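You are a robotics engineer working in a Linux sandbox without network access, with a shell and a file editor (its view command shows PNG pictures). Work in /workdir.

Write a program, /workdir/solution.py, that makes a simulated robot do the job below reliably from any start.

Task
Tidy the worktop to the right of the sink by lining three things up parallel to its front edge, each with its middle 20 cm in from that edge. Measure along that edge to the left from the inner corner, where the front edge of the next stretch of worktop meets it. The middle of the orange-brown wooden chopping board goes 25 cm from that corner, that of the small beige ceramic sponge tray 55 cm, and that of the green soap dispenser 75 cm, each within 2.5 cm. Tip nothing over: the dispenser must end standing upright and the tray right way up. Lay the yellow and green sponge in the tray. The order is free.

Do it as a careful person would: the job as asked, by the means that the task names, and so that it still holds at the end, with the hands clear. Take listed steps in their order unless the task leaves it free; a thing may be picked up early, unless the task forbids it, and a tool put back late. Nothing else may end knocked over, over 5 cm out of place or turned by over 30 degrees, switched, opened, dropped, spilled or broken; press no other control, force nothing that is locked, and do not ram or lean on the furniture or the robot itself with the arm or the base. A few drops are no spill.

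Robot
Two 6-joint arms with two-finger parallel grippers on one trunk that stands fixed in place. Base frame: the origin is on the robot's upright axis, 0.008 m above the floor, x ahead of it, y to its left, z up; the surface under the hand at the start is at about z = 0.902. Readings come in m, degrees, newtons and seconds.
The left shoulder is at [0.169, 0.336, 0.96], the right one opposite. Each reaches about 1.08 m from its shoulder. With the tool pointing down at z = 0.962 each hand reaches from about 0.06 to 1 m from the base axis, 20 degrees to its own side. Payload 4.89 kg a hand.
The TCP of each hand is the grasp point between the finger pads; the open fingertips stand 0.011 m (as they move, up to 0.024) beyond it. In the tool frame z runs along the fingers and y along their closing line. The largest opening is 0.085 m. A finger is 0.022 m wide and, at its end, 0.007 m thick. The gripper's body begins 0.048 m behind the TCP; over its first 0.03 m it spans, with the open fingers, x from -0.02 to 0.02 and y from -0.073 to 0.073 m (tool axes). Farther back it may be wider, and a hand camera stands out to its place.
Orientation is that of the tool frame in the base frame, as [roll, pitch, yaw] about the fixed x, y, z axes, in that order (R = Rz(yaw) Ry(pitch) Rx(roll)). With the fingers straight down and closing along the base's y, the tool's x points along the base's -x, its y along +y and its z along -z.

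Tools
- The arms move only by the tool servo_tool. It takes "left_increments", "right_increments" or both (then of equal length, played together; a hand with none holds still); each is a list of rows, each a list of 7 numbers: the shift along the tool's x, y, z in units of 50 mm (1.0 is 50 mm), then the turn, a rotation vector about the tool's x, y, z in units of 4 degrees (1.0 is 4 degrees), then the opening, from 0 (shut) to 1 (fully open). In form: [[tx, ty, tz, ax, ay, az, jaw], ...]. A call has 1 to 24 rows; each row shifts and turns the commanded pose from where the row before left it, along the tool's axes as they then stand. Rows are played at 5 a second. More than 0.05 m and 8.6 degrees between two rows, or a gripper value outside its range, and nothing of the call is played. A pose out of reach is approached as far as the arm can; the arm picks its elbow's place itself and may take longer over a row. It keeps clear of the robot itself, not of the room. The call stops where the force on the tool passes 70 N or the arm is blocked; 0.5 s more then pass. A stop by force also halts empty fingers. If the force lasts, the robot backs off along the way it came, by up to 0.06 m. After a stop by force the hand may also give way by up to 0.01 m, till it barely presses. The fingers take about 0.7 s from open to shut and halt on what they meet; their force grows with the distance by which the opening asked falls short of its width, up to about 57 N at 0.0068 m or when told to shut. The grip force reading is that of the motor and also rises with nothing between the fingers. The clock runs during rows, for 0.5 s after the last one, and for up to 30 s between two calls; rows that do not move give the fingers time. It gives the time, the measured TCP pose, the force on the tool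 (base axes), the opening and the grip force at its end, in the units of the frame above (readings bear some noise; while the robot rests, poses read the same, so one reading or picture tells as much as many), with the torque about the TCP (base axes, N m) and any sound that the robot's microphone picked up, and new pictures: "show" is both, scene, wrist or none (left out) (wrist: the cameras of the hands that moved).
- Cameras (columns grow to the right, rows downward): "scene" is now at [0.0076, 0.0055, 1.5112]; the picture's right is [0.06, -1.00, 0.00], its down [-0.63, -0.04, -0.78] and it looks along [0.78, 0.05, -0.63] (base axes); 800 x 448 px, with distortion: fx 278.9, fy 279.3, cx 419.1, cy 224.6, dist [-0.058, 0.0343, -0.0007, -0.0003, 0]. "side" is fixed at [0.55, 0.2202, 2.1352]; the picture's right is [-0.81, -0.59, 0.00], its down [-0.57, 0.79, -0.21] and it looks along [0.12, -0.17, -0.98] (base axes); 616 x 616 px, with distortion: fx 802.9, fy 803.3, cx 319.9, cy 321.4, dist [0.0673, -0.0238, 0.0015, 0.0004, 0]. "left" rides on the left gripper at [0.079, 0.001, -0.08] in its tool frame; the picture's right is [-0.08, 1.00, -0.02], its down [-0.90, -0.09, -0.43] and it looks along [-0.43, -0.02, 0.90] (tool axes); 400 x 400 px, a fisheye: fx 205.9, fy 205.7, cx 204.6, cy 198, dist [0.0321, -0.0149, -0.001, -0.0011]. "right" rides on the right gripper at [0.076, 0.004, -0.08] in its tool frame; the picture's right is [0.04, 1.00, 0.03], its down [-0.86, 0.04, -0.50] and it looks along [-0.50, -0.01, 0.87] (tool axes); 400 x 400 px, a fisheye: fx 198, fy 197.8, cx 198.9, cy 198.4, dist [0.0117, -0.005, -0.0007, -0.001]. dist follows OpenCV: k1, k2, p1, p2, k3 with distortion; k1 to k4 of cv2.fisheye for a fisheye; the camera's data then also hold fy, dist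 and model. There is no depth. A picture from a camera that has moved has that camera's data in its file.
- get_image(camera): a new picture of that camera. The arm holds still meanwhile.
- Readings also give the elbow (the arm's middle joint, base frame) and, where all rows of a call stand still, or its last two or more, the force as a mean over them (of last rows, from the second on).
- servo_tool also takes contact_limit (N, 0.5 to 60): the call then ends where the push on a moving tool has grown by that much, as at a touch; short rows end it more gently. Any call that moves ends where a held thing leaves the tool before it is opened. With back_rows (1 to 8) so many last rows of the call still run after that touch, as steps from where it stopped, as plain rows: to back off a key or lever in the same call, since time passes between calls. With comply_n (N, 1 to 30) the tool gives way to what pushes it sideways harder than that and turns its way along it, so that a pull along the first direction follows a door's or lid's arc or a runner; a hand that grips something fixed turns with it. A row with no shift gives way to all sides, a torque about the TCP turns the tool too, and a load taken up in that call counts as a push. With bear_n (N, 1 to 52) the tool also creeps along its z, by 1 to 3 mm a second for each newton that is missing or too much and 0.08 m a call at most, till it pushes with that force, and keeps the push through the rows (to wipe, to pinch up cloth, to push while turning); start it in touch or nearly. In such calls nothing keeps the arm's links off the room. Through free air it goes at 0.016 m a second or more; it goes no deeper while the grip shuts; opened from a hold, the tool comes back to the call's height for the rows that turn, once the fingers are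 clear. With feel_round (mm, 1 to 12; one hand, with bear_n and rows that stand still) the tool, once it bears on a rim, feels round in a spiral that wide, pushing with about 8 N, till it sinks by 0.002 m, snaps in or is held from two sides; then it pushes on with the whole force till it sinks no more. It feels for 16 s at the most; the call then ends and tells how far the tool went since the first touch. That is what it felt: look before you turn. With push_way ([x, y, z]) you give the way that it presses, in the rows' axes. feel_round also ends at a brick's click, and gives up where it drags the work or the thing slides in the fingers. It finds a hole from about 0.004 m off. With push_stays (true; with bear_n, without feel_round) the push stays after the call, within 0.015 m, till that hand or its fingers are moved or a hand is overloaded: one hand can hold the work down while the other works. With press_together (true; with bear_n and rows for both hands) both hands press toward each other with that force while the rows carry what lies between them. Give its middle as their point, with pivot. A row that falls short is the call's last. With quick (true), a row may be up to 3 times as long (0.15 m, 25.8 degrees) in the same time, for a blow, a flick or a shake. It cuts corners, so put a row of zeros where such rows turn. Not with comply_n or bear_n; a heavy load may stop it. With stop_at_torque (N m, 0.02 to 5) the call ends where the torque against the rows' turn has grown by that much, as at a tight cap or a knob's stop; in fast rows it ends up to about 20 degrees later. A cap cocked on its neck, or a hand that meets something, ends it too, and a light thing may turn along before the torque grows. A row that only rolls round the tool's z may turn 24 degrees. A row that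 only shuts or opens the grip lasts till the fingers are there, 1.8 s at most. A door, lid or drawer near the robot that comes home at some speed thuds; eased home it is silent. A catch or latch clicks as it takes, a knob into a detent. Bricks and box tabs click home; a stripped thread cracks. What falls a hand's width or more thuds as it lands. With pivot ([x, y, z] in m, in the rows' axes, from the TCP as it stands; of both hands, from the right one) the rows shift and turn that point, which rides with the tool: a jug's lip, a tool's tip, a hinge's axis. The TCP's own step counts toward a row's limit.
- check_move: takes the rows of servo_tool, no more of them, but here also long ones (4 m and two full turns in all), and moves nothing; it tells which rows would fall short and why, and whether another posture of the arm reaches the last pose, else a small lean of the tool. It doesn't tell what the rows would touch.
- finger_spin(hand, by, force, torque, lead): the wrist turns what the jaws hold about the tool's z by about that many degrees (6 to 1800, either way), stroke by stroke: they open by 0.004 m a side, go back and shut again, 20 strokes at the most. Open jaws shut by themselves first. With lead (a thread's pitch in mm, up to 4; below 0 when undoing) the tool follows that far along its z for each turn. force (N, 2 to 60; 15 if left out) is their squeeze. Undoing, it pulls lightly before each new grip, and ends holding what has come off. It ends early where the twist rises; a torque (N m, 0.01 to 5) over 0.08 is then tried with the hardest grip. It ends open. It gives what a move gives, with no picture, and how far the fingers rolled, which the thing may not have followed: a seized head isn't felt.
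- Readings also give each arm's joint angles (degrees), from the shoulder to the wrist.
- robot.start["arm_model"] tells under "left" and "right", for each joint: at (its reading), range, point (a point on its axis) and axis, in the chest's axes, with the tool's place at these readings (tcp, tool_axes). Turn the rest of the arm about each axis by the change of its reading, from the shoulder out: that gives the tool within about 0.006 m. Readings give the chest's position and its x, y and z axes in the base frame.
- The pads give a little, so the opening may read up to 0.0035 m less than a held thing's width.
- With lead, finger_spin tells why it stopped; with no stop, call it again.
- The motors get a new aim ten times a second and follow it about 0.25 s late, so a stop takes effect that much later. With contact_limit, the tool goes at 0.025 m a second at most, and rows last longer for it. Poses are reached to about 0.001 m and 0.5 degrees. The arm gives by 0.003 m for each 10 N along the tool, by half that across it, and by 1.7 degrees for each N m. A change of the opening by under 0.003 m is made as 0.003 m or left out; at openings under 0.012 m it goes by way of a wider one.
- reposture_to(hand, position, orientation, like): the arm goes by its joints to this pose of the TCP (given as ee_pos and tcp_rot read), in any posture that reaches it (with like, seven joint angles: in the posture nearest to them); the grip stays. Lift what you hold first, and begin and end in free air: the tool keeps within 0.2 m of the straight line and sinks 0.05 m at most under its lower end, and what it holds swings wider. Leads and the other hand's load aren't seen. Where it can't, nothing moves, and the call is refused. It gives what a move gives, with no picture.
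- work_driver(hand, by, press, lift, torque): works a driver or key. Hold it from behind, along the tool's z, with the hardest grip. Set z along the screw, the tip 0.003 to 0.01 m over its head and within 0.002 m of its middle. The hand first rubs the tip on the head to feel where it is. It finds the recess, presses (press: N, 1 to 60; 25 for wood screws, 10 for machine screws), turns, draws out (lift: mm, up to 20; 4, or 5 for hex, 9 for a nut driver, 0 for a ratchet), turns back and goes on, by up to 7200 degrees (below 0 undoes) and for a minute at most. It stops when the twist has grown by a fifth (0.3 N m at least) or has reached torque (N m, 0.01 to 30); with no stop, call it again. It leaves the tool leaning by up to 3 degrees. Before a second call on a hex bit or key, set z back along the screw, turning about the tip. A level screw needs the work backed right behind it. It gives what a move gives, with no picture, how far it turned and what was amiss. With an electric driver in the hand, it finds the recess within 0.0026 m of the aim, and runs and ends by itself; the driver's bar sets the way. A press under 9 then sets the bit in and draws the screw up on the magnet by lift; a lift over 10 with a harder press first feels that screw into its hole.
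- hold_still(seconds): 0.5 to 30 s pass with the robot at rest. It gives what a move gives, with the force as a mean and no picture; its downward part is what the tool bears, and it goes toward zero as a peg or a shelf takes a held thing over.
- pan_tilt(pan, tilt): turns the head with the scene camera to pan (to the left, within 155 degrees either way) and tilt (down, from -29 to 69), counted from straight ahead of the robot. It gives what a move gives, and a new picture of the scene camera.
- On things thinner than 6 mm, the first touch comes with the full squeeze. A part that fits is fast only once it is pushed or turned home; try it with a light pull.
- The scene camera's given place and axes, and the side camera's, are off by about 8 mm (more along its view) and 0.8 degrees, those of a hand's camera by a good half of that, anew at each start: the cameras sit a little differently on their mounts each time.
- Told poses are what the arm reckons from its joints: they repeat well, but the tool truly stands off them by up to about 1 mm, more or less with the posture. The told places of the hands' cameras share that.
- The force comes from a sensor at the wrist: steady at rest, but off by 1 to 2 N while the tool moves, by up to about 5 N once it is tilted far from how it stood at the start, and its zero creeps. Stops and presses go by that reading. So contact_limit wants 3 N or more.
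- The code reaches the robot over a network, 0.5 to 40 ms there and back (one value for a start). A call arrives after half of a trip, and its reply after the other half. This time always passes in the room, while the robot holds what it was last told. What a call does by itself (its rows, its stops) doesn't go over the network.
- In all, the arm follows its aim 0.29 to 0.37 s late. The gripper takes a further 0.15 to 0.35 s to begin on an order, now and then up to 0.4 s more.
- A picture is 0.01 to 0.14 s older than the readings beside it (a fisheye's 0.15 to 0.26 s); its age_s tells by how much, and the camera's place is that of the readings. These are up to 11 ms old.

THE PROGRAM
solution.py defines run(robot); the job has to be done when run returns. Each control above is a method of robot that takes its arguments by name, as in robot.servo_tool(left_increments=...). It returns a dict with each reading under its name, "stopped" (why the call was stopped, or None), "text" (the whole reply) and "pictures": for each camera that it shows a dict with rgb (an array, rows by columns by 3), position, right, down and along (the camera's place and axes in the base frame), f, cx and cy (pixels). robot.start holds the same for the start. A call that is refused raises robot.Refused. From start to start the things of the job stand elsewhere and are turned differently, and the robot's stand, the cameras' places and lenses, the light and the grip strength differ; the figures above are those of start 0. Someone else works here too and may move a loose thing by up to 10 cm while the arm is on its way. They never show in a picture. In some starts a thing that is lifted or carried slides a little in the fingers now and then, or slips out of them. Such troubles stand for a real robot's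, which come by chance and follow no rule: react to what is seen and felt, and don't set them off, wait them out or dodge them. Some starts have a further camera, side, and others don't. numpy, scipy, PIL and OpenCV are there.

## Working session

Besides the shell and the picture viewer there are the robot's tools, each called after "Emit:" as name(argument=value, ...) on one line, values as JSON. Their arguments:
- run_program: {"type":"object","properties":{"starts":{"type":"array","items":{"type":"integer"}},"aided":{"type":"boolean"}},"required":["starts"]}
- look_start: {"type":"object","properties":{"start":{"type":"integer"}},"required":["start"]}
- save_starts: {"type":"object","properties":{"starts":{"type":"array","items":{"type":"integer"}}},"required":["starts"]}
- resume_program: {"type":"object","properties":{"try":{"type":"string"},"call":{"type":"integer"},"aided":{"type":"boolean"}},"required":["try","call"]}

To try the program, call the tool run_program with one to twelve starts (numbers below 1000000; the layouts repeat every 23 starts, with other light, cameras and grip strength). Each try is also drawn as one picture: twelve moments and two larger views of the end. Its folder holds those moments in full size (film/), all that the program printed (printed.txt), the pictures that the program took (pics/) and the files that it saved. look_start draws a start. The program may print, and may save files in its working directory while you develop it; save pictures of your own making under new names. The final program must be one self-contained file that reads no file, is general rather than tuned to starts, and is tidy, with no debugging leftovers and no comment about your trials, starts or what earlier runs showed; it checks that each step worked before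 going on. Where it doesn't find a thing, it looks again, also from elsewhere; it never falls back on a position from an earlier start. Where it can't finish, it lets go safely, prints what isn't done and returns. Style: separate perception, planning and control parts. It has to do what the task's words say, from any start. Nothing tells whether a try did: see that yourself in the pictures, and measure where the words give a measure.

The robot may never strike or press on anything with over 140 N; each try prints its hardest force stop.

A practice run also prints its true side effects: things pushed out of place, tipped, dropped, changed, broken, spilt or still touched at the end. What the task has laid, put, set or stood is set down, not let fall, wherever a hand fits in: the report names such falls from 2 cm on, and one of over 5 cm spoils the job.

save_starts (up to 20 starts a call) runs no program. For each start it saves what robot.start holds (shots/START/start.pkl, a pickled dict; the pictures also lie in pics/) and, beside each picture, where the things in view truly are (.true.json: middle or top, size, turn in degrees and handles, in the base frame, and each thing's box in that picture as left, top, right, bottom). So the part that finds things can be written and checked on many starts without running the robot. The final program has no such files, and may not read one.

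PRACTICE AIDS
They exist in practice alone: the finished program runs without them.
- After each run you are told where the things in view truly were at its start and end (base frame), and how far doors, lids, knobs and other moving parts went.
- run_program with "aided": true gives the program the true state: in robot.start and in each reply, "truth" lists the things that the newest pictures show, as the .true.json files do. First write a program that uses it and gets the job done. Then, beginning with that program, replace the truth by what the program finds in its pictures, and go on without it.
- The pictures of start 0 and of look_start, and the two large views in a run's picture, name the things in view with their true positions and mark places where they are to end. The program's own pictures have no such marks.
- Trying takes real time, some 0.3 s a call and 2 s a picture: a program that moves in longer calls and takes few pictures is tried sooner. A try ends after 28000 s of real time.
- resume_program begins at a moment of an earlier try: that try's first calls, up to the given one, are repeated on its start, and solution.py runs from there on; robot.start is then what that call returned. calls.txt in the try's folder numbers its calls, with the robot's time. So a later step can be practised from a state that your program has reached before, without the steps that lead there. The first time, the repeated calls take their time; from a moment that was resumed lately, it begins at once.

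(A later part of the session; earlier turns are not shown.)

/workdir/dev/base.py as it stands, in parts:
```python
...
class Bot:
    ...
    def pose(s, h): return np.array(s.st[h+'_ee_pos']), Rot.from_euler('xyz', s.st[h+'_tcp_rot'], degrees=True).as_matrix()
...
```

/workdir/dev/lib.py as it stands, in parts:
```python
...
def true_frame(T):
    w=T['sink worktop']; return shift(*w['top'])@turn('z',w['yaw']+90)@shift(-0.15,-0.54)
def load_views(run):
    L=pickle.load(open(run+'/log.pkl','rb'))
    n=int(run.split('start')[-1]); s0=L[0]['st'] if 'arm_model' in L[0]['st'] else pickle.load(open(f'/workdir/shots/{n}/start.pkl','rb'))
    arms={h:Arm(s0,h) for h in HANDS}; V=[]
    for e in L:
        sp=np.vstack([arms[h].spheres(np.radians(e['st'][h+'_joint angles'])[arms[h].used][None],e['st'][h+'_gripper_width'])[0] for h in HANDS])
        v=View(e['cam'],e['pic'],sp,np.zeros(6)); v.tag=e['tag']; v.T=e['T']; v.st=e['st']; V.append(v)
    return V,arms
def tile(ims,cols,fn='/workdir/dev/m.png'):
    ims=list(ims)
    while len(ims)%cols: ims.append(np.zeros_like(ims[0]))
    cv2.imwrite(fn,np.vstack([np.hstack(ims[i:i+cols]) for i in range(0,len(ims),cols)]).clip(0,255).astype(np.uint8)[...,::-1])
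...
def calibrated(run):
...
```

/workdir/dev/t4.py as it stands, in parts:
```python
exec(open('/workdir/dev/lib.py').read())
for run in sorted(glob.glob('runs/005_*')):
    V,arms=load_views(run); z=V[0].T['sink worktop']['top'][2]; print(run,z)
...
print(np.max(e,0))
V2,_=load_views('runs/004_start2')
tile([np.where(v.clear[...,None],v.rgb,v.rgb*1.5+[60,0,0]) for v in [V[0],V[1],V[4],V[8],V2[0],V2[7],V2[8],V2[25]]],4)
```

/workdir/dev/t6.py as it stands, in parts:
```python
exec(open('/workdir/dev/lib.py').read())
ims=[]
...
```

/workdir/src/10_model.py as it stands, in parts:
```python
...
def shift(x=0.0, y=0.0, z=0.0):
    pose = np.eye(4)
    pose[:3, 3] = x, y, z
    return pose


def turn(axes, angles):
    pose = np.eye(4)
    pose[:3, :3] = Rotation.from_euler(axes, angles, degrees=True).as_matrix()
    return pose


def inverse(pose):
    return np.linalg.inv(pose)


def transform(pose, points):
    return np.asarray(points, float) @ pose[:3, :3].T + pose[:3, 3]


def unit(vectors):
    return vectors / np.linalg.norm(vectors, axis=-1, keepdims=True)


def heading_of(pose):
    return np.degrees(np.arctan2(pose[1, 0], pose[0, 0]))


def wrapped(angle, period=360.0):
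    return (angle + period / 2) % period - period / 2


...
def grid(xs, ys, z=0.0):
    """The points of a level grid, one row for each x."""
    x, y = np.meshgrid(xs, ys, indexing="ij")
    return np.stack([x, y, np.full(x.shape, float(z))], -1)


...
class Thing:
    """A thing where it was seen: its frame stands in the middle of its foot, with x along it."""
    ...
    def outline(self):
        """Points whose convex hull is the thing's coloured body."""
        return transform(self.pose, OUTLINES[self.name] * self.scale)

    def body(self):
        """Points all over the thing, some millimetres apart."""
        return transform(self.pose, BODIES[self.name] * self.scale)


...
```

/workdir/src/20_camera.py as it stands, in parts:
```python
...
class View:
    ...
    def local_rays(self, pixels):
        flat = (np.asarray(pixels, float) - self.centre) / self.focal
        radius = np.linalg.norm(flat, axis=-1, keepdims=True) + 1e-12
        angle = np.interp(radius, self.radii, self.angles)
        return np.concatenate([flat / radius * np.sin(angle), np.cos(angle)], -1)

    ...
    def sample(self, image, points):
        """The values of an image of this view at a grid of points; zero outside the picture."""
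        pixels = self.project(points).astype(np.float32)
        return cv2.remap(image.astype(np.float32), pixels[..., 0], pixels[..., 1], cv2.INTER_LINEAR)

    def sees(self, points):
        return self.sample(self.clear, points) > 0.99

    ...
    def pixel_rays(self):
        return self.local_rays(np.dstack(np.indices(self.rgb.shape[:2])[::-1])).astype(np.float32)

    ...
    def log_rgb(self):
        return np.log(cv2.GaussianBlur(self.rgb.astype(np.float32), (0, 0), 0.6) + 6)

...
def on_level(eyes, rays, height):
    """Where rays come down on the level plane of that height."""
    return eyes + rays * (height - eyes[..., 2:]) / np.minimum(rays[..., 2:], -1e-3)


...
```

View /workdir/dev/m.png

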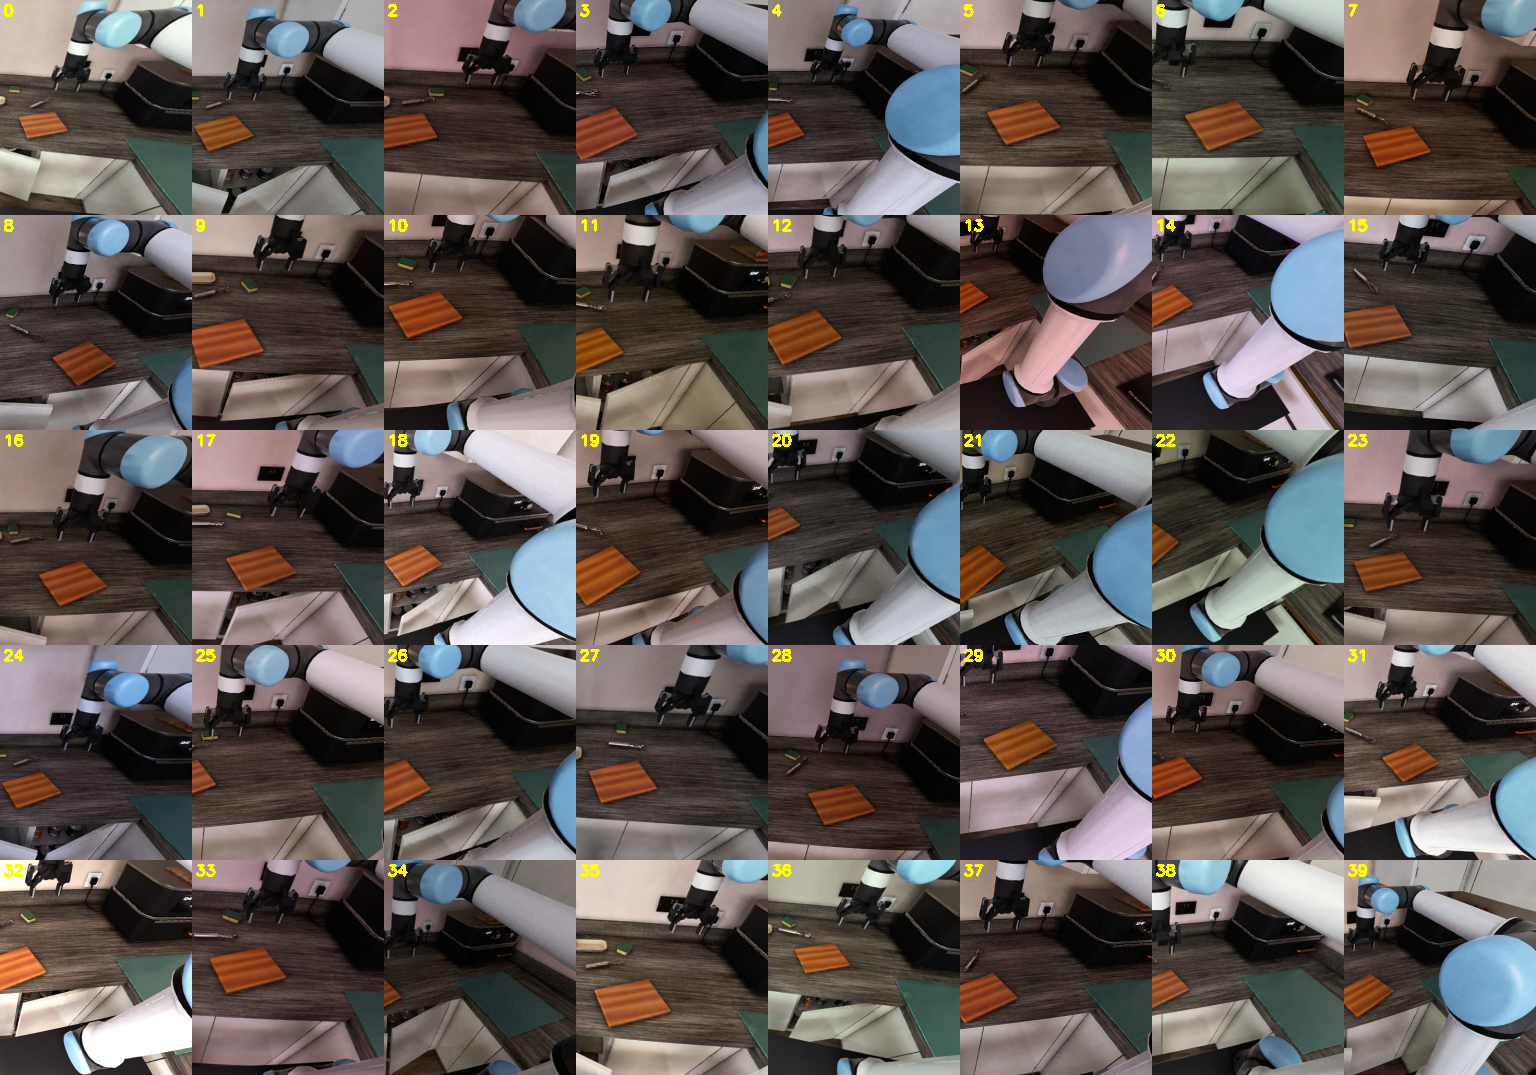

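```bash
cd /workdir; cat >> dev/lib.py <<'EOF'
TN={BOARD:'wooden chopping board',TRAY:'sponge tray',SPONGE:'sponge',DISPENSER:'soap dispenser'}
def true_thing(T,name):
    t=T[TN[name]]
    if 'corners' in t:
        c=np.array(t['corners'])[:,:2]; e=max([c[1]-c[0],c[2]-c[1]],key=np.linalg.norm)
        return Thing(name,shift(*t['centre'][:2],t['centre'][2]-0.013)@turn('z',np.degrees(np.arctan2(e[1],e[0]))))
    return Thing(name,shift(*t['centre'][:2],t['foot_top_z'][0])@turn('z',t['yaw']))
def sil(v,pts,pad=0):
    ax=unit(pts.mean(0)-v.eye); B=np.linalg.svd(ax[None])[2][1:]; d=pts-v.eye; eq=ConvexHull(d@B.T/(d@ax)[:,None]).equations
    r=v.pixel_rays@v.pose[:3,:3].T; dd=r@ax; return ((r@B.T/np.maximum(dd,1e-3)[...,None])@eq[:,:2].T+eq[:,2]).max(2)<pad
EOF
cat > dev/t7.py <<'EOF'
exec(open('/workdir/dev/lib.py').read())
A=np.full((700,800,3),255,np.uint8); Bm=A.copy(); rng=np.random.default_rng(0)
col={BOARD:(255,120,0),TRAY:(200,0,200),SPONGE:(0,0,255),DISPENSER:(0,170,0),'top':(0,0,0)}
pts=[]
for run in sorted(glob.glob('runs/005_*'))+['runs/004_start2']:
    V,_=calibrated(run) if '005' in run else load_views(run); F=true_frame(V[0].T)
    for v in V[3:]:
        if v.camera=='scene': continue
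        P=transform(F,grid(np.arange(0.02,0.6,0.01),np.arange(0,0.9,0.01))); s=v.sees(P); c=v.sample(v.log_rgb,P)[s]; ref=np.median(c,0); n=v.log_rgb-ref
        anym=np.zeros(n.shape[:2],bool)
        for name in TN:
            o=true_thing(v.T,name).outline(); m=sil(v,o,-0.012 if '005' in run else -0.05)&v.clear; anym|=sil(v,o,0.05)
            if m.sum()>20: pts+=[(name,p) for p in rng.choice(n[m],60)]
        s&=v.sample(anym,P)<0.01; pts+=[('top',p) for p in rng.choice(v.sample(n,P)[s],150)]
rng.shuffle(pts)
for name,p in pts:
    a,b,l=p[0]-p[1],p[1]-p[2],p[1]
    cv2.circle(A,(int(450+a*250),int(560-b*300)),1,col[name],-1); cv2.circle(Bm,(int(400+l*200),int(560-(a+b)*200-100)),1,col[name],-1)
for k in np.arange(-2,2.6,0.25):
    for im,x,y in ((A,450+k*250,560-k*300),(Bm,400+k*200,460-k*200)):
        x,y=int(x),int(y)
        if 0<=x<800: im[::5,x]=90; cv2.putText(im,'%g'%k,(x,695),0,0.35,(0,0,0))
        if 0<=y<700: im[y,::5]=90; cv2.putText(im,'%g'%k,(0,y),0,0.35,(0,0,0))
tile([A,Bm],2)
EOF
python3 -W ignore dev/t7.py
```

```text
(no output)
```

View /workdir/dev/m.png

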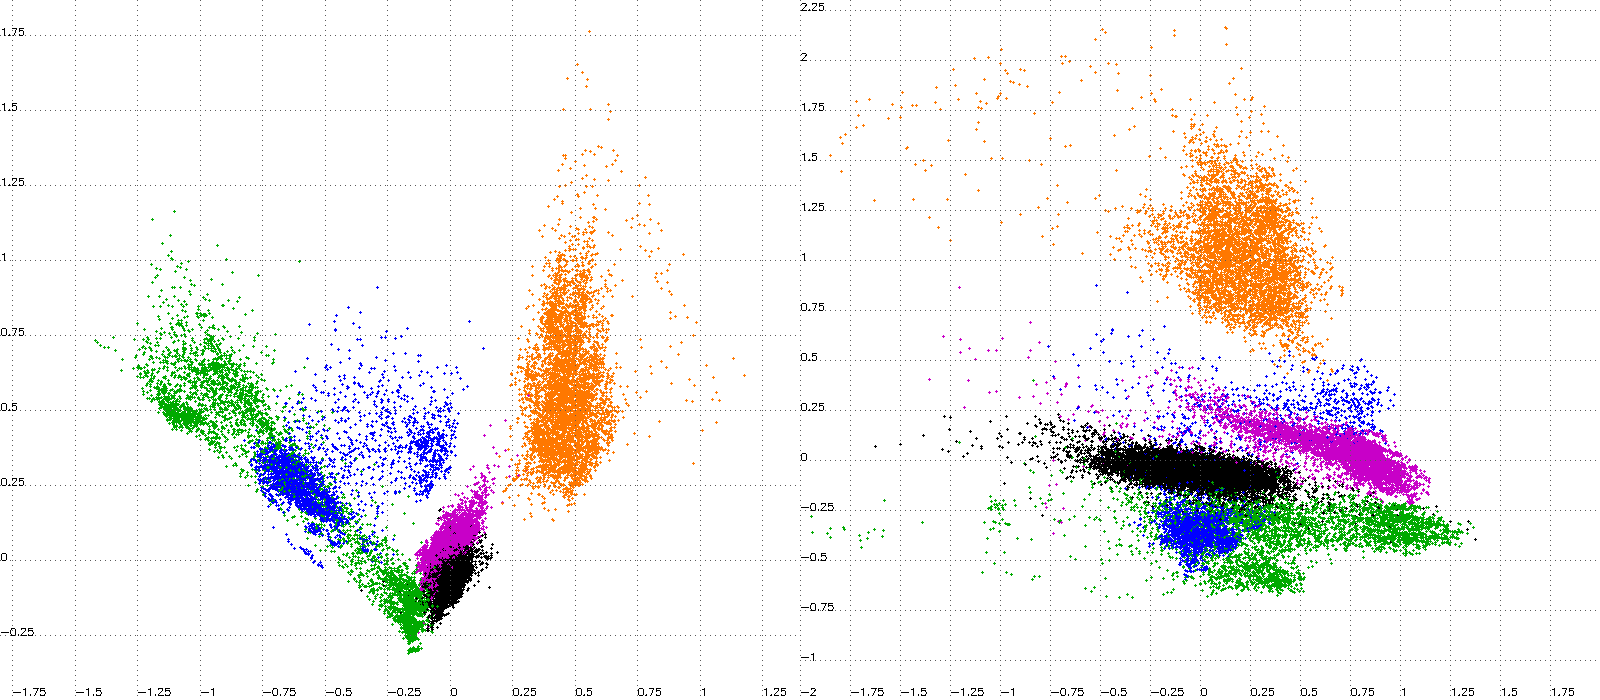

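```bash
cd /workdir; cat > src/30_scene.py <<'EOF'
# --------------------------------------------------------------------------------------------------
# Perception: the worktop
# --------------------------------------------------------------------------------------------------

WORKTOP_DEPTH, WORKTOP_LENGTH, FRONT_FACE = 0.62, 0.92, 0.045


def disagreement(views, points, ignoring=(), sheen=0):
    """How much views of one camera differ at a grid of points: little where the surface really is.

    The things in ignoring are left out, as are differences that are wider than sheen cells.
    """
    samples = []
    for view in views:
        usable = view.clear.copy()
        for thing in ignoring:
            usable &= outside_of(view, thing.body(), view.pixel_rays) > 0.008
        samples.append((view.camera, view.sample(view.log_rgb, points), view.sample(usable, points) > 0.99))
    worst = np.full(points.shape[:2], np.nan)
    for (camera_a, a, seen_a), (camera_b, b, seen_b) in combinations(samples, 2):
        both = seen_a & seen_b
        if camera_a != camera_b or both.sum() < 2000:
            continue
        difference = cv2.GaussianBlur((a - b - np.median((a - b)[both], 0)) * both[..., None], (0, 0), 0.8)
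        if sheen:
            coded = np.clip(128 + 128 * difference, 0, 255).astype(np.uint8)
            difference -= cv2.medianBlur(coded, sheen) / 128 - 1
        worst = np.fmax(worst, np.where(both, np.abs(difference).max(2), np.nan))
    return worst


def step_strength(gaps, width):
    """For each row of a map, how much more gap there is in the rows before it than in those after."""
    known = np.isfinite(gaps)
    total, count = (np.cumsum(np.pad(values, ((width + 1, width), (0, 0))), 0)
                    for values in (np.where(known, gaps, 0), known))
    count = count[width:] - count[:-width]
    mean = np.where(count > width / 3, (total[width:] - total[:-width]) / np.maximum(count, 1), np.nan)
    return np.nansum(mean[:len(gaps)] - mean[width:width + len(gaps)], 1)


def gap_map(views, frame, xs, ys):
    """From 0 where the views show a surface in the frame's plane to 1 where they look past it."""
    return np.clip((disagreement(views, transform(frame, grid(xs, ys))) - 0.15) / 0.25, 0, 1)


def find_front_edge(views, guess, reach, swing):
    """The guessed frame, put on the front edge within that reach and swing; None if none shows."""
    cell = 0.002
    xs, ys = np.arange(-0.3, 0.35, cell), np.arange(0.04, WORKTOP_LENGTH, cell)
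    gaps, best = gap_map(views, guess, xs, ys), (0.1, None)
    rows, cols = np.indices(gaps.shape)
    for angle in np.linspace(-swing, swing, 41):
        slant = -np.tan(np.radians(angle)) * (cols - cols.mean())
        sheared = ndimage.map_coordinates(gaps, [rows + slant, cols], order=1, cval=np.nan)
        strength = (step_strength(sheared, 15) + step_strength(sheared, 3)) / 2 * cell * (np.abs(xs) < reach)
        if strength.max() > best[0]:
            middle = shift(xs[strength.argmax()] - cell / 2, ys.mean())
            best = strength.max(), guess @ middle @ turn("z", angle) @ shift(0, -ys.mean())
    return best[1]


def find_corner(views, edge):
    """The frame on the front edge, slid along it to where the next stretch begins; None if none shows."""
    cell = 0.002
    xs, ys = np.arange(-0.06, 0.3, cell), np.arange(-0.5, 0.5, cell)
    strip = xs < -0.008
    gaps = gap_map(views, edge, xs, ys)[strip].T
    strength = (step_strength(gaps, 60) + step_strength(gaps, 8)) / 2 / strip.sum()
    if strength.max() < 0.45:
        return None
    end = ys[strength.argmax()]
    # The gap seems to end early, by as much as the steepest view sees of the next stretch's front face.
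    there = transform(edge, grid(xs[strip], [end]))
    eyes = transform(inverse(edge), [view.eye for view in views if view.sees(there).mean() > 0.3])
    return edge @ shift(0, end - FRONT_FACE * max(0.0, np.min((eyes[:, 1] - end) / eyes[:, 2])))


def find_clutter(views, worktop, things):
    """Points on whatever else lies on the worktop, such as a utensil."""
    cell = 0.002
    xs, ys = np.arange(0.015, WORKTOP_DEPTH - 0.02, cell), np.arange(0.05, WORKTOP_LENGTH - 0.01, cell)
    odd = disagreement(views, transform(worktop, grid(xs, ys)), things, sheen=41) > 0.33
    odd = ndimage.binary_opening(ndimage.binary_closing(odd, iterations=2), iterations=3)
    labels, _ = ndimage.label(odd)
    odd &= (np.bincount(labels.ravel()) * cell ** 2 > 0.0008)[labels]
    # A raised thing also disturbs the worktop that it hides, so that part is trimmed off.
    raised, solid = grid(xs, ys, 0.018), odd.copy()
    for view in views:
        eye = transform(inverse(worktop), view.eye)
        behind = (on_level(eye, raised - eye, 0)[..., :2] - (xs[0], ys[0])) / cell
        hidden = ndimage.map_coordinates(odd, behind.transpose(2, 0, 1), order=0, cval=True)
        solid &= hidden | (unit(raised - eye)[..., 2] > -0.7) | ~view.sees(transform(worktop, raised))
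    places = grid(xs, ys)[::3, ::3][solid[::3, ::3]]
    return transform(worktop, np.vstack([places + (0, 0, height) for height in (0.008, 0.018, 0.028)]))


# --------------------------------------------------------------------------------------------------
# Perception: the things
# --------------------------------------------------------------------------------------------------

def outside_of(view, points, local_rays):
    """How far each ray passes outside the convex hull of the points; negative where it hits."""
    local = transform(inverse(view.pose), points)
    axis = unit(unit(local).mean(0))
    across = np.linalg.svd(axis[None])[2][1:]
    sides = ConvexHull(local @ across.T / np.maximum(local @ axis, 0.005)[:, None]).equations
    normals = unit(sides[:, :2] @ across + sides[:, 2:] * axis).astype(local_rays.dtype)
    return (local_rays @ normals.T).max(-1) * np.linalg.norm(local.mean(0))


def colour_masks(view, worktop, name):
    """The pixels in a thing's colours, and those that may be part of it; the worktop counts as grey."""
    top = transform(worktop, grid(np.arange(0.02, WORKTOP_DEPTH, 0.01), np.arange(0, WORKTOP_LENGTH, 0.01)))
    seen = view.sees(top)
    grey = np.median(view.sample(view.log_rgb, top)[seen] if seen.any() else view.log_rgb[view.clear], 0)
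    red, green, blue = np.moveaxis(view.log_rgb - grey, 2, 0)
    orange = (red - green > 0.2) & (red - blue > 0.45) & (red > -0.9)
    verdant = (2 * green - red - blue > 0.33) & (green > -1.0) & ~orange
    beige = (red - blue + 0.3 * green > 0.13) & (green > -0.4) & ~orange & ~verdant
    mask = {BOARD: orange, TRAY: beige, SPONGE: verdant, DISPENSER: verdant & (green - red > 0.4)}[name]
    also = {TRAY: verdant, DISPENSER: green > 0.1}.get(name, False)
    # Only rays that pass low over the worktop can meet the thing.
    camera = inverse(worktop) @ view.pose
    rays = view.pixel_rays @ camera[:3, :3].T
    low = on_level(camera[:3, 3], rays, 0)
    high = on_level(camera[:3, 3], rays, min(SECTIONS[name][-1][0] + 0.03, camera[2, 3]))
    above = (np.maximum(low, high)[..., :2] > (-0.06 if name == BOARD else 0.003, 0)).all(2)
    above &= (np.minimum(low, high)[..., :2] < (WORKTOP_DEPTH + 0.01, WORKTOP_LENGTH + 0.15)).all(2)
    mask = ndimage.binary_opening(ndimage.binary_closing(mask), np.ones((3, 3)))
    return mask & above, mask | also


def first_guesses(view, worktop, name, mask):
    """Rough poses of a thing from the largest patches of its colour."""
    labels, _ = ndimage.label(mask)
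    sizes, level = np.bincount(labels.ravel())[1:], worktop[2, 3]
    for label in [i + 1 for i in np.argsort(-sizes)[:4] if sizes[i] > 25]:
        rays = view.rays(np.argwhere(labels == label)[:, ::-1])
        if name == DISPENSER:
            feet = on_level(view.eye, rays, level)
            nearest = feet[np.argsort(np.linalg.norm(feet - view.eye, axis=1))[:len(feet) // 50 + 3]].mean(0)
            yield Thing(name, shift(*(nearest[:2] + SECTIONS[name][0][1] * unit((nearest - view.eye)[:2])), level))
            continue
        top = on_level(view.eye, rays, level + 0.7 * SECTIONS[name][-1][0])
        middle, sides, angle = cv2.minAreaRect(top[:, :2].astype(np.float32))
        if np.prod(sides) > np.prod(SECTIONS[name][-1][1:3]):
            for extra in (0, 90):
                yield Thing(name, shift(*middle, level) @ turn("z", angle + extra))


def fit_outline(view, clear, mask, guess, spread):
    """The guess, moved till its outline lies on the mask's border; None if too little of that shows.

    The spread tells how far it may shift along and turn about its own axes.
    """
    border = ndimage.binary_fill_holes(mask)
    border &= ~ndimage.binary_erosion(border) & ndimage.binary_erosion(clear, iterations=2)
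    rays = view.pixel_rays[border].astype(float)
    rays = rays[outside_of(view, guess.outline(), rays) < 0.025]
    if len(rays) < 25:
        return None
    if guess.name == DISPENSER:  # Its labels cut into the green, so only the outer border counts.
        rays = rays[outside_of(view, transform(view.pose, rays), rays) > -2.5 / view.focal[0]]
    rays = rays[::len(rays) // 200 + 1]
    pixel = np.linalg.norm(guess.place - view.eye) / view.focal[0]
    spread = np.array([*spread, 0.02, 0.7 * pixel])
    free = spread > 0

    def varied(x):
        change = np.zeros(len(spread))
        change[free] = x * spread[free]
        pose = guess.pose @ shift(*change[:3]) @ turn("xyz", change[3:6])
        return replace(guess, pose=pose, scale=1 + change[6]), change[7]

    def misses(x):
        thing, blur = varied(x)
        return outside_of(view, thing.outline(), rays) - blur

    x = np.zeros(free.sum())
    for tolerance in (0.02, 0.008, 0.004, 0.002, 0.001):
        weights = np.sqrt(40 / len(rays) / (1 + (misses(x) / max(tolerance, pixel)) ** 4)) / pixel
        x = least_squares(lambda x: np.append(weights * misses(x), x), x, method="lm", ftol=1e-3).x
    return varied(x)[0]


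def likeness(view, clear, mask, fill, thing):
    """Near 1 where the thing is well in view and its outline holds its colours, with none around it."""
    outside = outside_of(view, thing.outline(), view.pixel_rays)
    inner, around = clear & (outside < -0.001), clear & (outside > 0.002) & (outside < 0.01)
    in_view = view.sample(clear, thing.body()[None, ::5]).mean()
    if inner.sum() < 30 or not around.any() or in_view < 0.35 or abs(thing.scale - 1) > 0.1:
        return 0.0
    return min(fill[inner].mean(), 3 * mask[inner].mean()) - mask[around].mean() - 0.15 * (1 - in_view)


RESTING = (0.05, 0.05, 0, 0, 0, 30)


def find_thing(view, worktop, name, known, spread=RESTING):
    """The best sighting of a thing in a view and its likeness, or (None, 0).

    The known things serve as first guess and keep the two green ones from being mixed up.
    """
    mask, fill = colour_masks(view, worktop, name)
    clear = view.clear
    rival = known.get({SPONGE: DISPENSER, DISPENSER: SPONGE}.get(name))
    if rival:
        clear = clear & (outside_of(view, rival.outline(), view.pixel_rays) > 0.003)
    mask = mask & clear
    guesses = [known[name]] if name in known else []
    if spread is RESTING:
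        guesses += first_guesses(view, worktop, name, mask)
    best = None, 0.0
    for guess in guesses:
        thing = fit_outline(view, clear, mask, guess, spread)
        score = likeness(view, clear, mask, fill, thing) if thing else 0.0
        if score > max(best[1], 0.72):
            best = thing, score
        if score > 0.93:
            break
    return best


EOF
cat > dev/t8.py <<'EOF'
exec(open('/workdir/dev/lib.py').read())
def fe(F,G):
    if G is None: return 'NONE'
    d=inverse(F)@G; m=transform(inverse(G)@F,[0,0.5,0]); return 'v %.1f yaw %.2f u %.1f'%(-m[0]*1000,heading_of(d),d[1,3]*1000)
ims=[]
for run in sorted(glob.glob('runs/005_*')):
    V,_=calibrated(run); F=true_frame(V[0].T); t=time.time()
    H=[v for v in V if v.camera!='scene']; R=[v for v in H if v.camera=='right']
    e1=find_front_edge(R[:3],shift(0.35,-0.6,F[2,3]),0.22,14); e2=find_front_edge(H,F@shift(0.005,0.02)@turn('z',0.7),0.03,2)
    print(run[9:],fe(F,e1),'|',fe(F,find_corner(R[:3],e1)),'|',fe(F,find_corner([v for v in R if v.tag!='R5'],e2)),'|',fe(F,find_corner(R,e2)),'%.1fs'%(time.time()-t))
    K={}
    for name in (BOARD,TRAY,DISPENSER,SPONGE):
        tt=true_thing(V[-1].T,name); out=[]; t=time.time(); best=(None,0)
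        for v in V:
            th,sc=find_thing(v,F,name,K)
            if sc>best[1]: best=th,sc
            out.append('    -     ' if th is None else '%2.0f/%2.0f/%.2f'%(np.linalg.norm((th.place-tt.place)[:2])*1000,0 if name==DISPENSER else abs(wrapped(heading_of(th.pose)-heading_of(tt.pose),180)),sc))
        K[name]=best[0]
        print('   ',name[-5:],' '.join(out).replace('0.','.'),'s=%.2f %.0fs'%(best[0].scale,time.time()-t))
    C=transform(inverse(F),find_clutter(H,F,K.values()))
    P=transform(F,grid(np.arange(0.65,0,-0.0025),np.arange(0.95,0,-0.0025),0.015)); im=V[8].sample(V[8].rgb,P)*1.5
    im[((0.65-C[:,0])/0.0025).astype(int),((0.95-C[:,1])/0.0025).astype(int)]=(255,0,0); ims.append(im)
tile(ims,4)
EOF
OMP_NUM_THREADS=1 python3 dev/t8.py
```

```text
start1 v 4.4 yaw -0.10 u 26.6 | v 4.4 yaw -0.10 u 23.3 | NONE | NONE 1.7s
    board  2/ 1/1.00  3/ 1/1.00  3/ 1/.99  2/ 1/1.00  2/ 0/.99  2/ 1/.99  3/ 3/.91  2/ 1/1.00  4/ 0/1.00     -       1/ 1/.99 s=1.00 1s
     tray     -          -      19/ 0/.86     -          -          -          -          -       2/ 0/.98  2/ 0/1.00  2/ 1/.86 s=1.00 1s
    enser  9/ 0/.86  4/ 0/.91 19/ 0/.88     -          -          -          -       2/ 0/.89     -       3/ 0/.95 16/ 0/.86 s=0.99 1s
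    ponge  2/ 2/.98  3/ 1/.96  8/ 1/.86     -       9/14/.89     -          -       2/ 2/.99  1/ 1/.99  1/ 0/.92  2/ 3/.98 s=1.00 1s
start11 v 3.1 yaw 0.60 u -28.6 | v 3.1 yaw 0.60 u 17.9 | NONE | NONE 1.5s
    board  1/ 0/.99  8/ 0/.92 19/ 1/1.00  1/ 0/1.00  1/ 0/.99  3/ 0/.94     -       2/ 0/.99  2/ 0/.98     -       2/ 0/.93 s=1.02 1s
     tray     -      10/ 1/.90 33/ 0/.89     -          -          -          -       4/ 1/.90  2/ 0/1.00  2/ 0/1.00  7/ 1/.92 s=1.01 1s
    enser     -          -      31/ 0/.97     -          -          -          -       4/ 0/.91  6/ 0/.87  3/ 0/.96  6/ 0/.97 s=0.99 1s
    ponge  5/ 6/.92     -      34/ 3/.77     -       3/ 7/.90     -          -          -       8/ 0/.99  4/ 2/.90  2/ 0/.92 s=1.00 1s
start13 v 3.7 yaw 0.20 u -36.0 | NONE | NONE | NONE 1.5s
    board  1/ 1/1.00  7/ 1/.88  1/ 1/.97  1/ 0/.98  1/ 1/.99  2/ 1/.98  1/ 1/.98  1/ 0/.99  2/ 0/.99     -       0/ 0/1.00 s=1.00 1s
     tray     -       8/ 1/.99 15/ 0/.92  5/ 0/.90     -          -          -       7/ 0/.89  3/ 0/.98  2/ 0/1.00  6/ 1/.94 s=1.01 1s
    enser     -          -       8/ 0/.95     -          -          -          -       2/ 0/.91  6/ 0/.79  1/ 0/.91     -      s=0.99 1s
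    ponge  2/ 2/1.00  6/ 4/.98  6/ 2/.85  3/ 1/.89  4/ 1/.80     -          -       0/ 2/.88  1/ 1/.89  1/ 0/.88  0/ 1/.90 s=1.00 1s
start15 v 3.4 yaw 0.30 u -36.6 | NONE | NONE | NONE 1.5s
    board  1/ 0/1.00  5/ 0/.99 21/ 1/1.00  1/ 0/1.00  2/ 0/1.00  1/ 0/1.00  3/ 0/.95  3/ 0/1.00  5/ 0/.99     -       2/ 0/.93 s=1.00 1s
     tray  9/ 1/.91  2/ 0/.98 28/ 3/.96     -          -          -          -       5/ 1/.93  0/ 0/.92  1/ 1/.97  5/ 3/.93 s=1.00 1s
    enser  4/ 0/.96  2/ 0/.93 36/ 0/.73     -          -          -          -       0/ 0/.87     -       3/ 0/.96  6/ 0/.97 s=0.98 1s
    ponge     -       4/ 3/.78 27/ 0/.88     -          -          -          -       2/ 1/.90  2/ 0/.86  2/ 0/.84  1/ 1/.97 s=1.00 1s
start19 v 5.8 yaw 0.80 u 64.4 | NONE | NONE | NONE 1.5s
    board  3/ 1/.96  3/ 0/.99 10/ 0/1.00  4/ 0/.99  3/ 0/.98  4/ 0/1.00  4/ 1/1.00  0/ 1/.99  2/ 1/1.00     -       2/ 0/.94 s=0.98 1s
     tray  7/ 1/.94  1/ 1/.86     -       0/ 0/.98     -          -          -          -       1/ 0/.97  0/ 0/1.00  8/ 1/.91 s=1.00 1s
    enser     -       7/ 0/.94 12/ 0/.98     -          -          -      20/ 0/.87 16/ 0/.85  9/ 0/.92 11/ 0/.96  8/ 0/.87 s=0.97 1s
    ponge     -          -      16/ 3/.89  3/ 1/.95  3/ 0/.98     -          -       3/ 1/.98  1/ 0/.90  1/ 1/.90  2/ 1/.93 s=1.00 1s
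start22 v 5.2 yaw 0.10 u 13.0 | NONE | NONE | NONE 1.5s
    board  4/ 1/.99  3/ 0/.97  5/ 0/1.00  4/ 1/.98  3/ 1/.99  2/ 0/1.00  2/ 1/.94  1/ 0/1.00  3/ 0/.99     -       3/ 0/.95 s=1.00 1s
     tray  5/ 0/.94  0/ 1/1.00 15/ 0/.93     -          -          -          -       7/ 1/.90  1/ 0/.96  0/ 0/1.00  8/ 1/.92 s=1.00 1s
    enser  6/ 0/.86  2/ 0/.97 14/ 0/.94     -          -       2/ 0/.83     -       3/ 0/.90  6/ 0/.95  6/ 0/.98  6/ 0/.91 s=0.97 1s
    ponge  3/ 3/.93  3/ 1/.94  9/ 1/.92  4/ 1/.96  4/ 2/.99     -          -       5/ 0/.98  2/ 1/1.00  0/ 0/.94  3/ 1/.97 s=1.00 1s
start3 v 4.5 yaw 0.70 u 42.1 | NONE | NONE | NONE 1.5s
    board  2/ 0/1.00     -       3/ 0/1.00  2/ 0/.99  2/ 0/1.00  2/ 0/1.00     -       0/ 0/1.00  0/ 0/.99     -       2/ 0/.95 s=0.99 1s
     tray  9/ 1/.92 13/ 1/.94  7/ 0/.92  0/ 0/.99     -          -          -       6/ 1/.90  2/ 0/.99  1/ 0/1.00 11/ 1/.92 s=1.00 1s
    enser     -          -       1/ 0/.94  2/ 0/.78     -          -          -       3/ 0/.91  2/ 0/.92  2/ 0/.96  3/ 0/.96 s=0.98 1s
    ponge  2/ 2/.97 11/ 7/.96  2/ 1/.95     -       2/ 1/.97     -          -          -       2/ 0/.93  3/ 1/.93  1/ 1/.94 s=1.00 1s
start4 v 3.1 yaw 0.80 u -6.9 | v 3.1 yaw 0.80 u 20.1 | NONE | NONE 1.5s
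    board  2/ 0/1.00  2/ 0/1.00 23/ 1/1.00  1/ 0/1.00  2/ 0/1.00  3/ 0/.99  2/ 0/.93  1/ 0/1.00  3/ 0/1.00     -       2/ 0/1.00 s=0.99 1s
     tray     -       1/ 0/.99 11/ 2/.93  3/ 0/.89  7/ 2/.85 21/ 5/.75     -       5/ 0/.86  1/ 0/.98  0/ 0/1.00  6/ 1/.95 s=0.99 1s
    enser     -       1/ 0/.89 15/ 0/.93     -          -          -          -          -       2/ 0/.92  2/ 0/.96  4/ 0/.92 s=0.99 1s
    ponge     -          -      31/ 3/.88     -       2/ 1/.96     -          -          -       2/ 3/.96  2/ 4/.92  2/ 1/.99 s=1.00 1s
start6 v 3.4 yaw 0.30 u -35.6 | NONE | NONE | NONE 1.5s
    board  1/ 0/1.00     -      13/ 0/1.00  2/ 0/.99  1/ 0/.99  1/ 0/1.00  1/ 0/1.00  5/ 0/.90  1/ 0/.98     -       2/ 0/.93 s=0.98 1s
     tray  7/ 1/.95  3/ 0/.95 16/ 1/.90     -          -          -          -       5/ 1/.94  1/ 0/.93  1/ 0/1.00  9/ 2/.95 s=1.00 1s
    enser     -       4/ 0/.73 28/ 0/.96     -          -      1076/ 0/.81     -          -          -       2/ 0/.98     -      s=0.98 1s
    ponge     -       1/ 1/.96 24/ 3/.98     -          -       3/ 2/.95     -       1/ 1/.94  2/ 1/.98  1/ 1/.97  3/ 2/.96 s=1.00 1s
start8 v 5.9 yaw -0.60 u 123.8 | v 5.9 yaw -0.60 u 15.3 | v 6.2 yaw -0.40 u 30.2 | NONE 1.5s
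    board  2/ 1/.99     -      20/ 1/.98  3/ 1/1.00  2/ 1/.99  2/ 1/1.00  3/ 1/1.00  4/ 0/.93  3/ 1/1.00     -       2/ 0/.92 s=0.98 1s
     tray  5/ 1/.95 11/ 2/.93 24/ 0/.91  1/ 0/1.00  3/ 0/.95 12/ 1/.87     -       5/ 0/.91  1/ 0/1.00  1/ 0/1.00  8/ 0/.94 s=0.99 1s
    enser     -          -      20/ 0/1.00     -       7/ 0/.89  8/ 0/.92  9/ 0/.84  4/ 0/.92  6/ 0/.90  4/ 0/.97  4/ 0/.95 s=0.99 1s
    ponge  4/ 1/.93  2/ 2/.96 29/ 1/.88  5/ 0/.90  4/ 1/.96     -          -       4/ 0/.94 779/32/.94  3/ 0/.96  3/ 1/.97 s=1.00 1s
```

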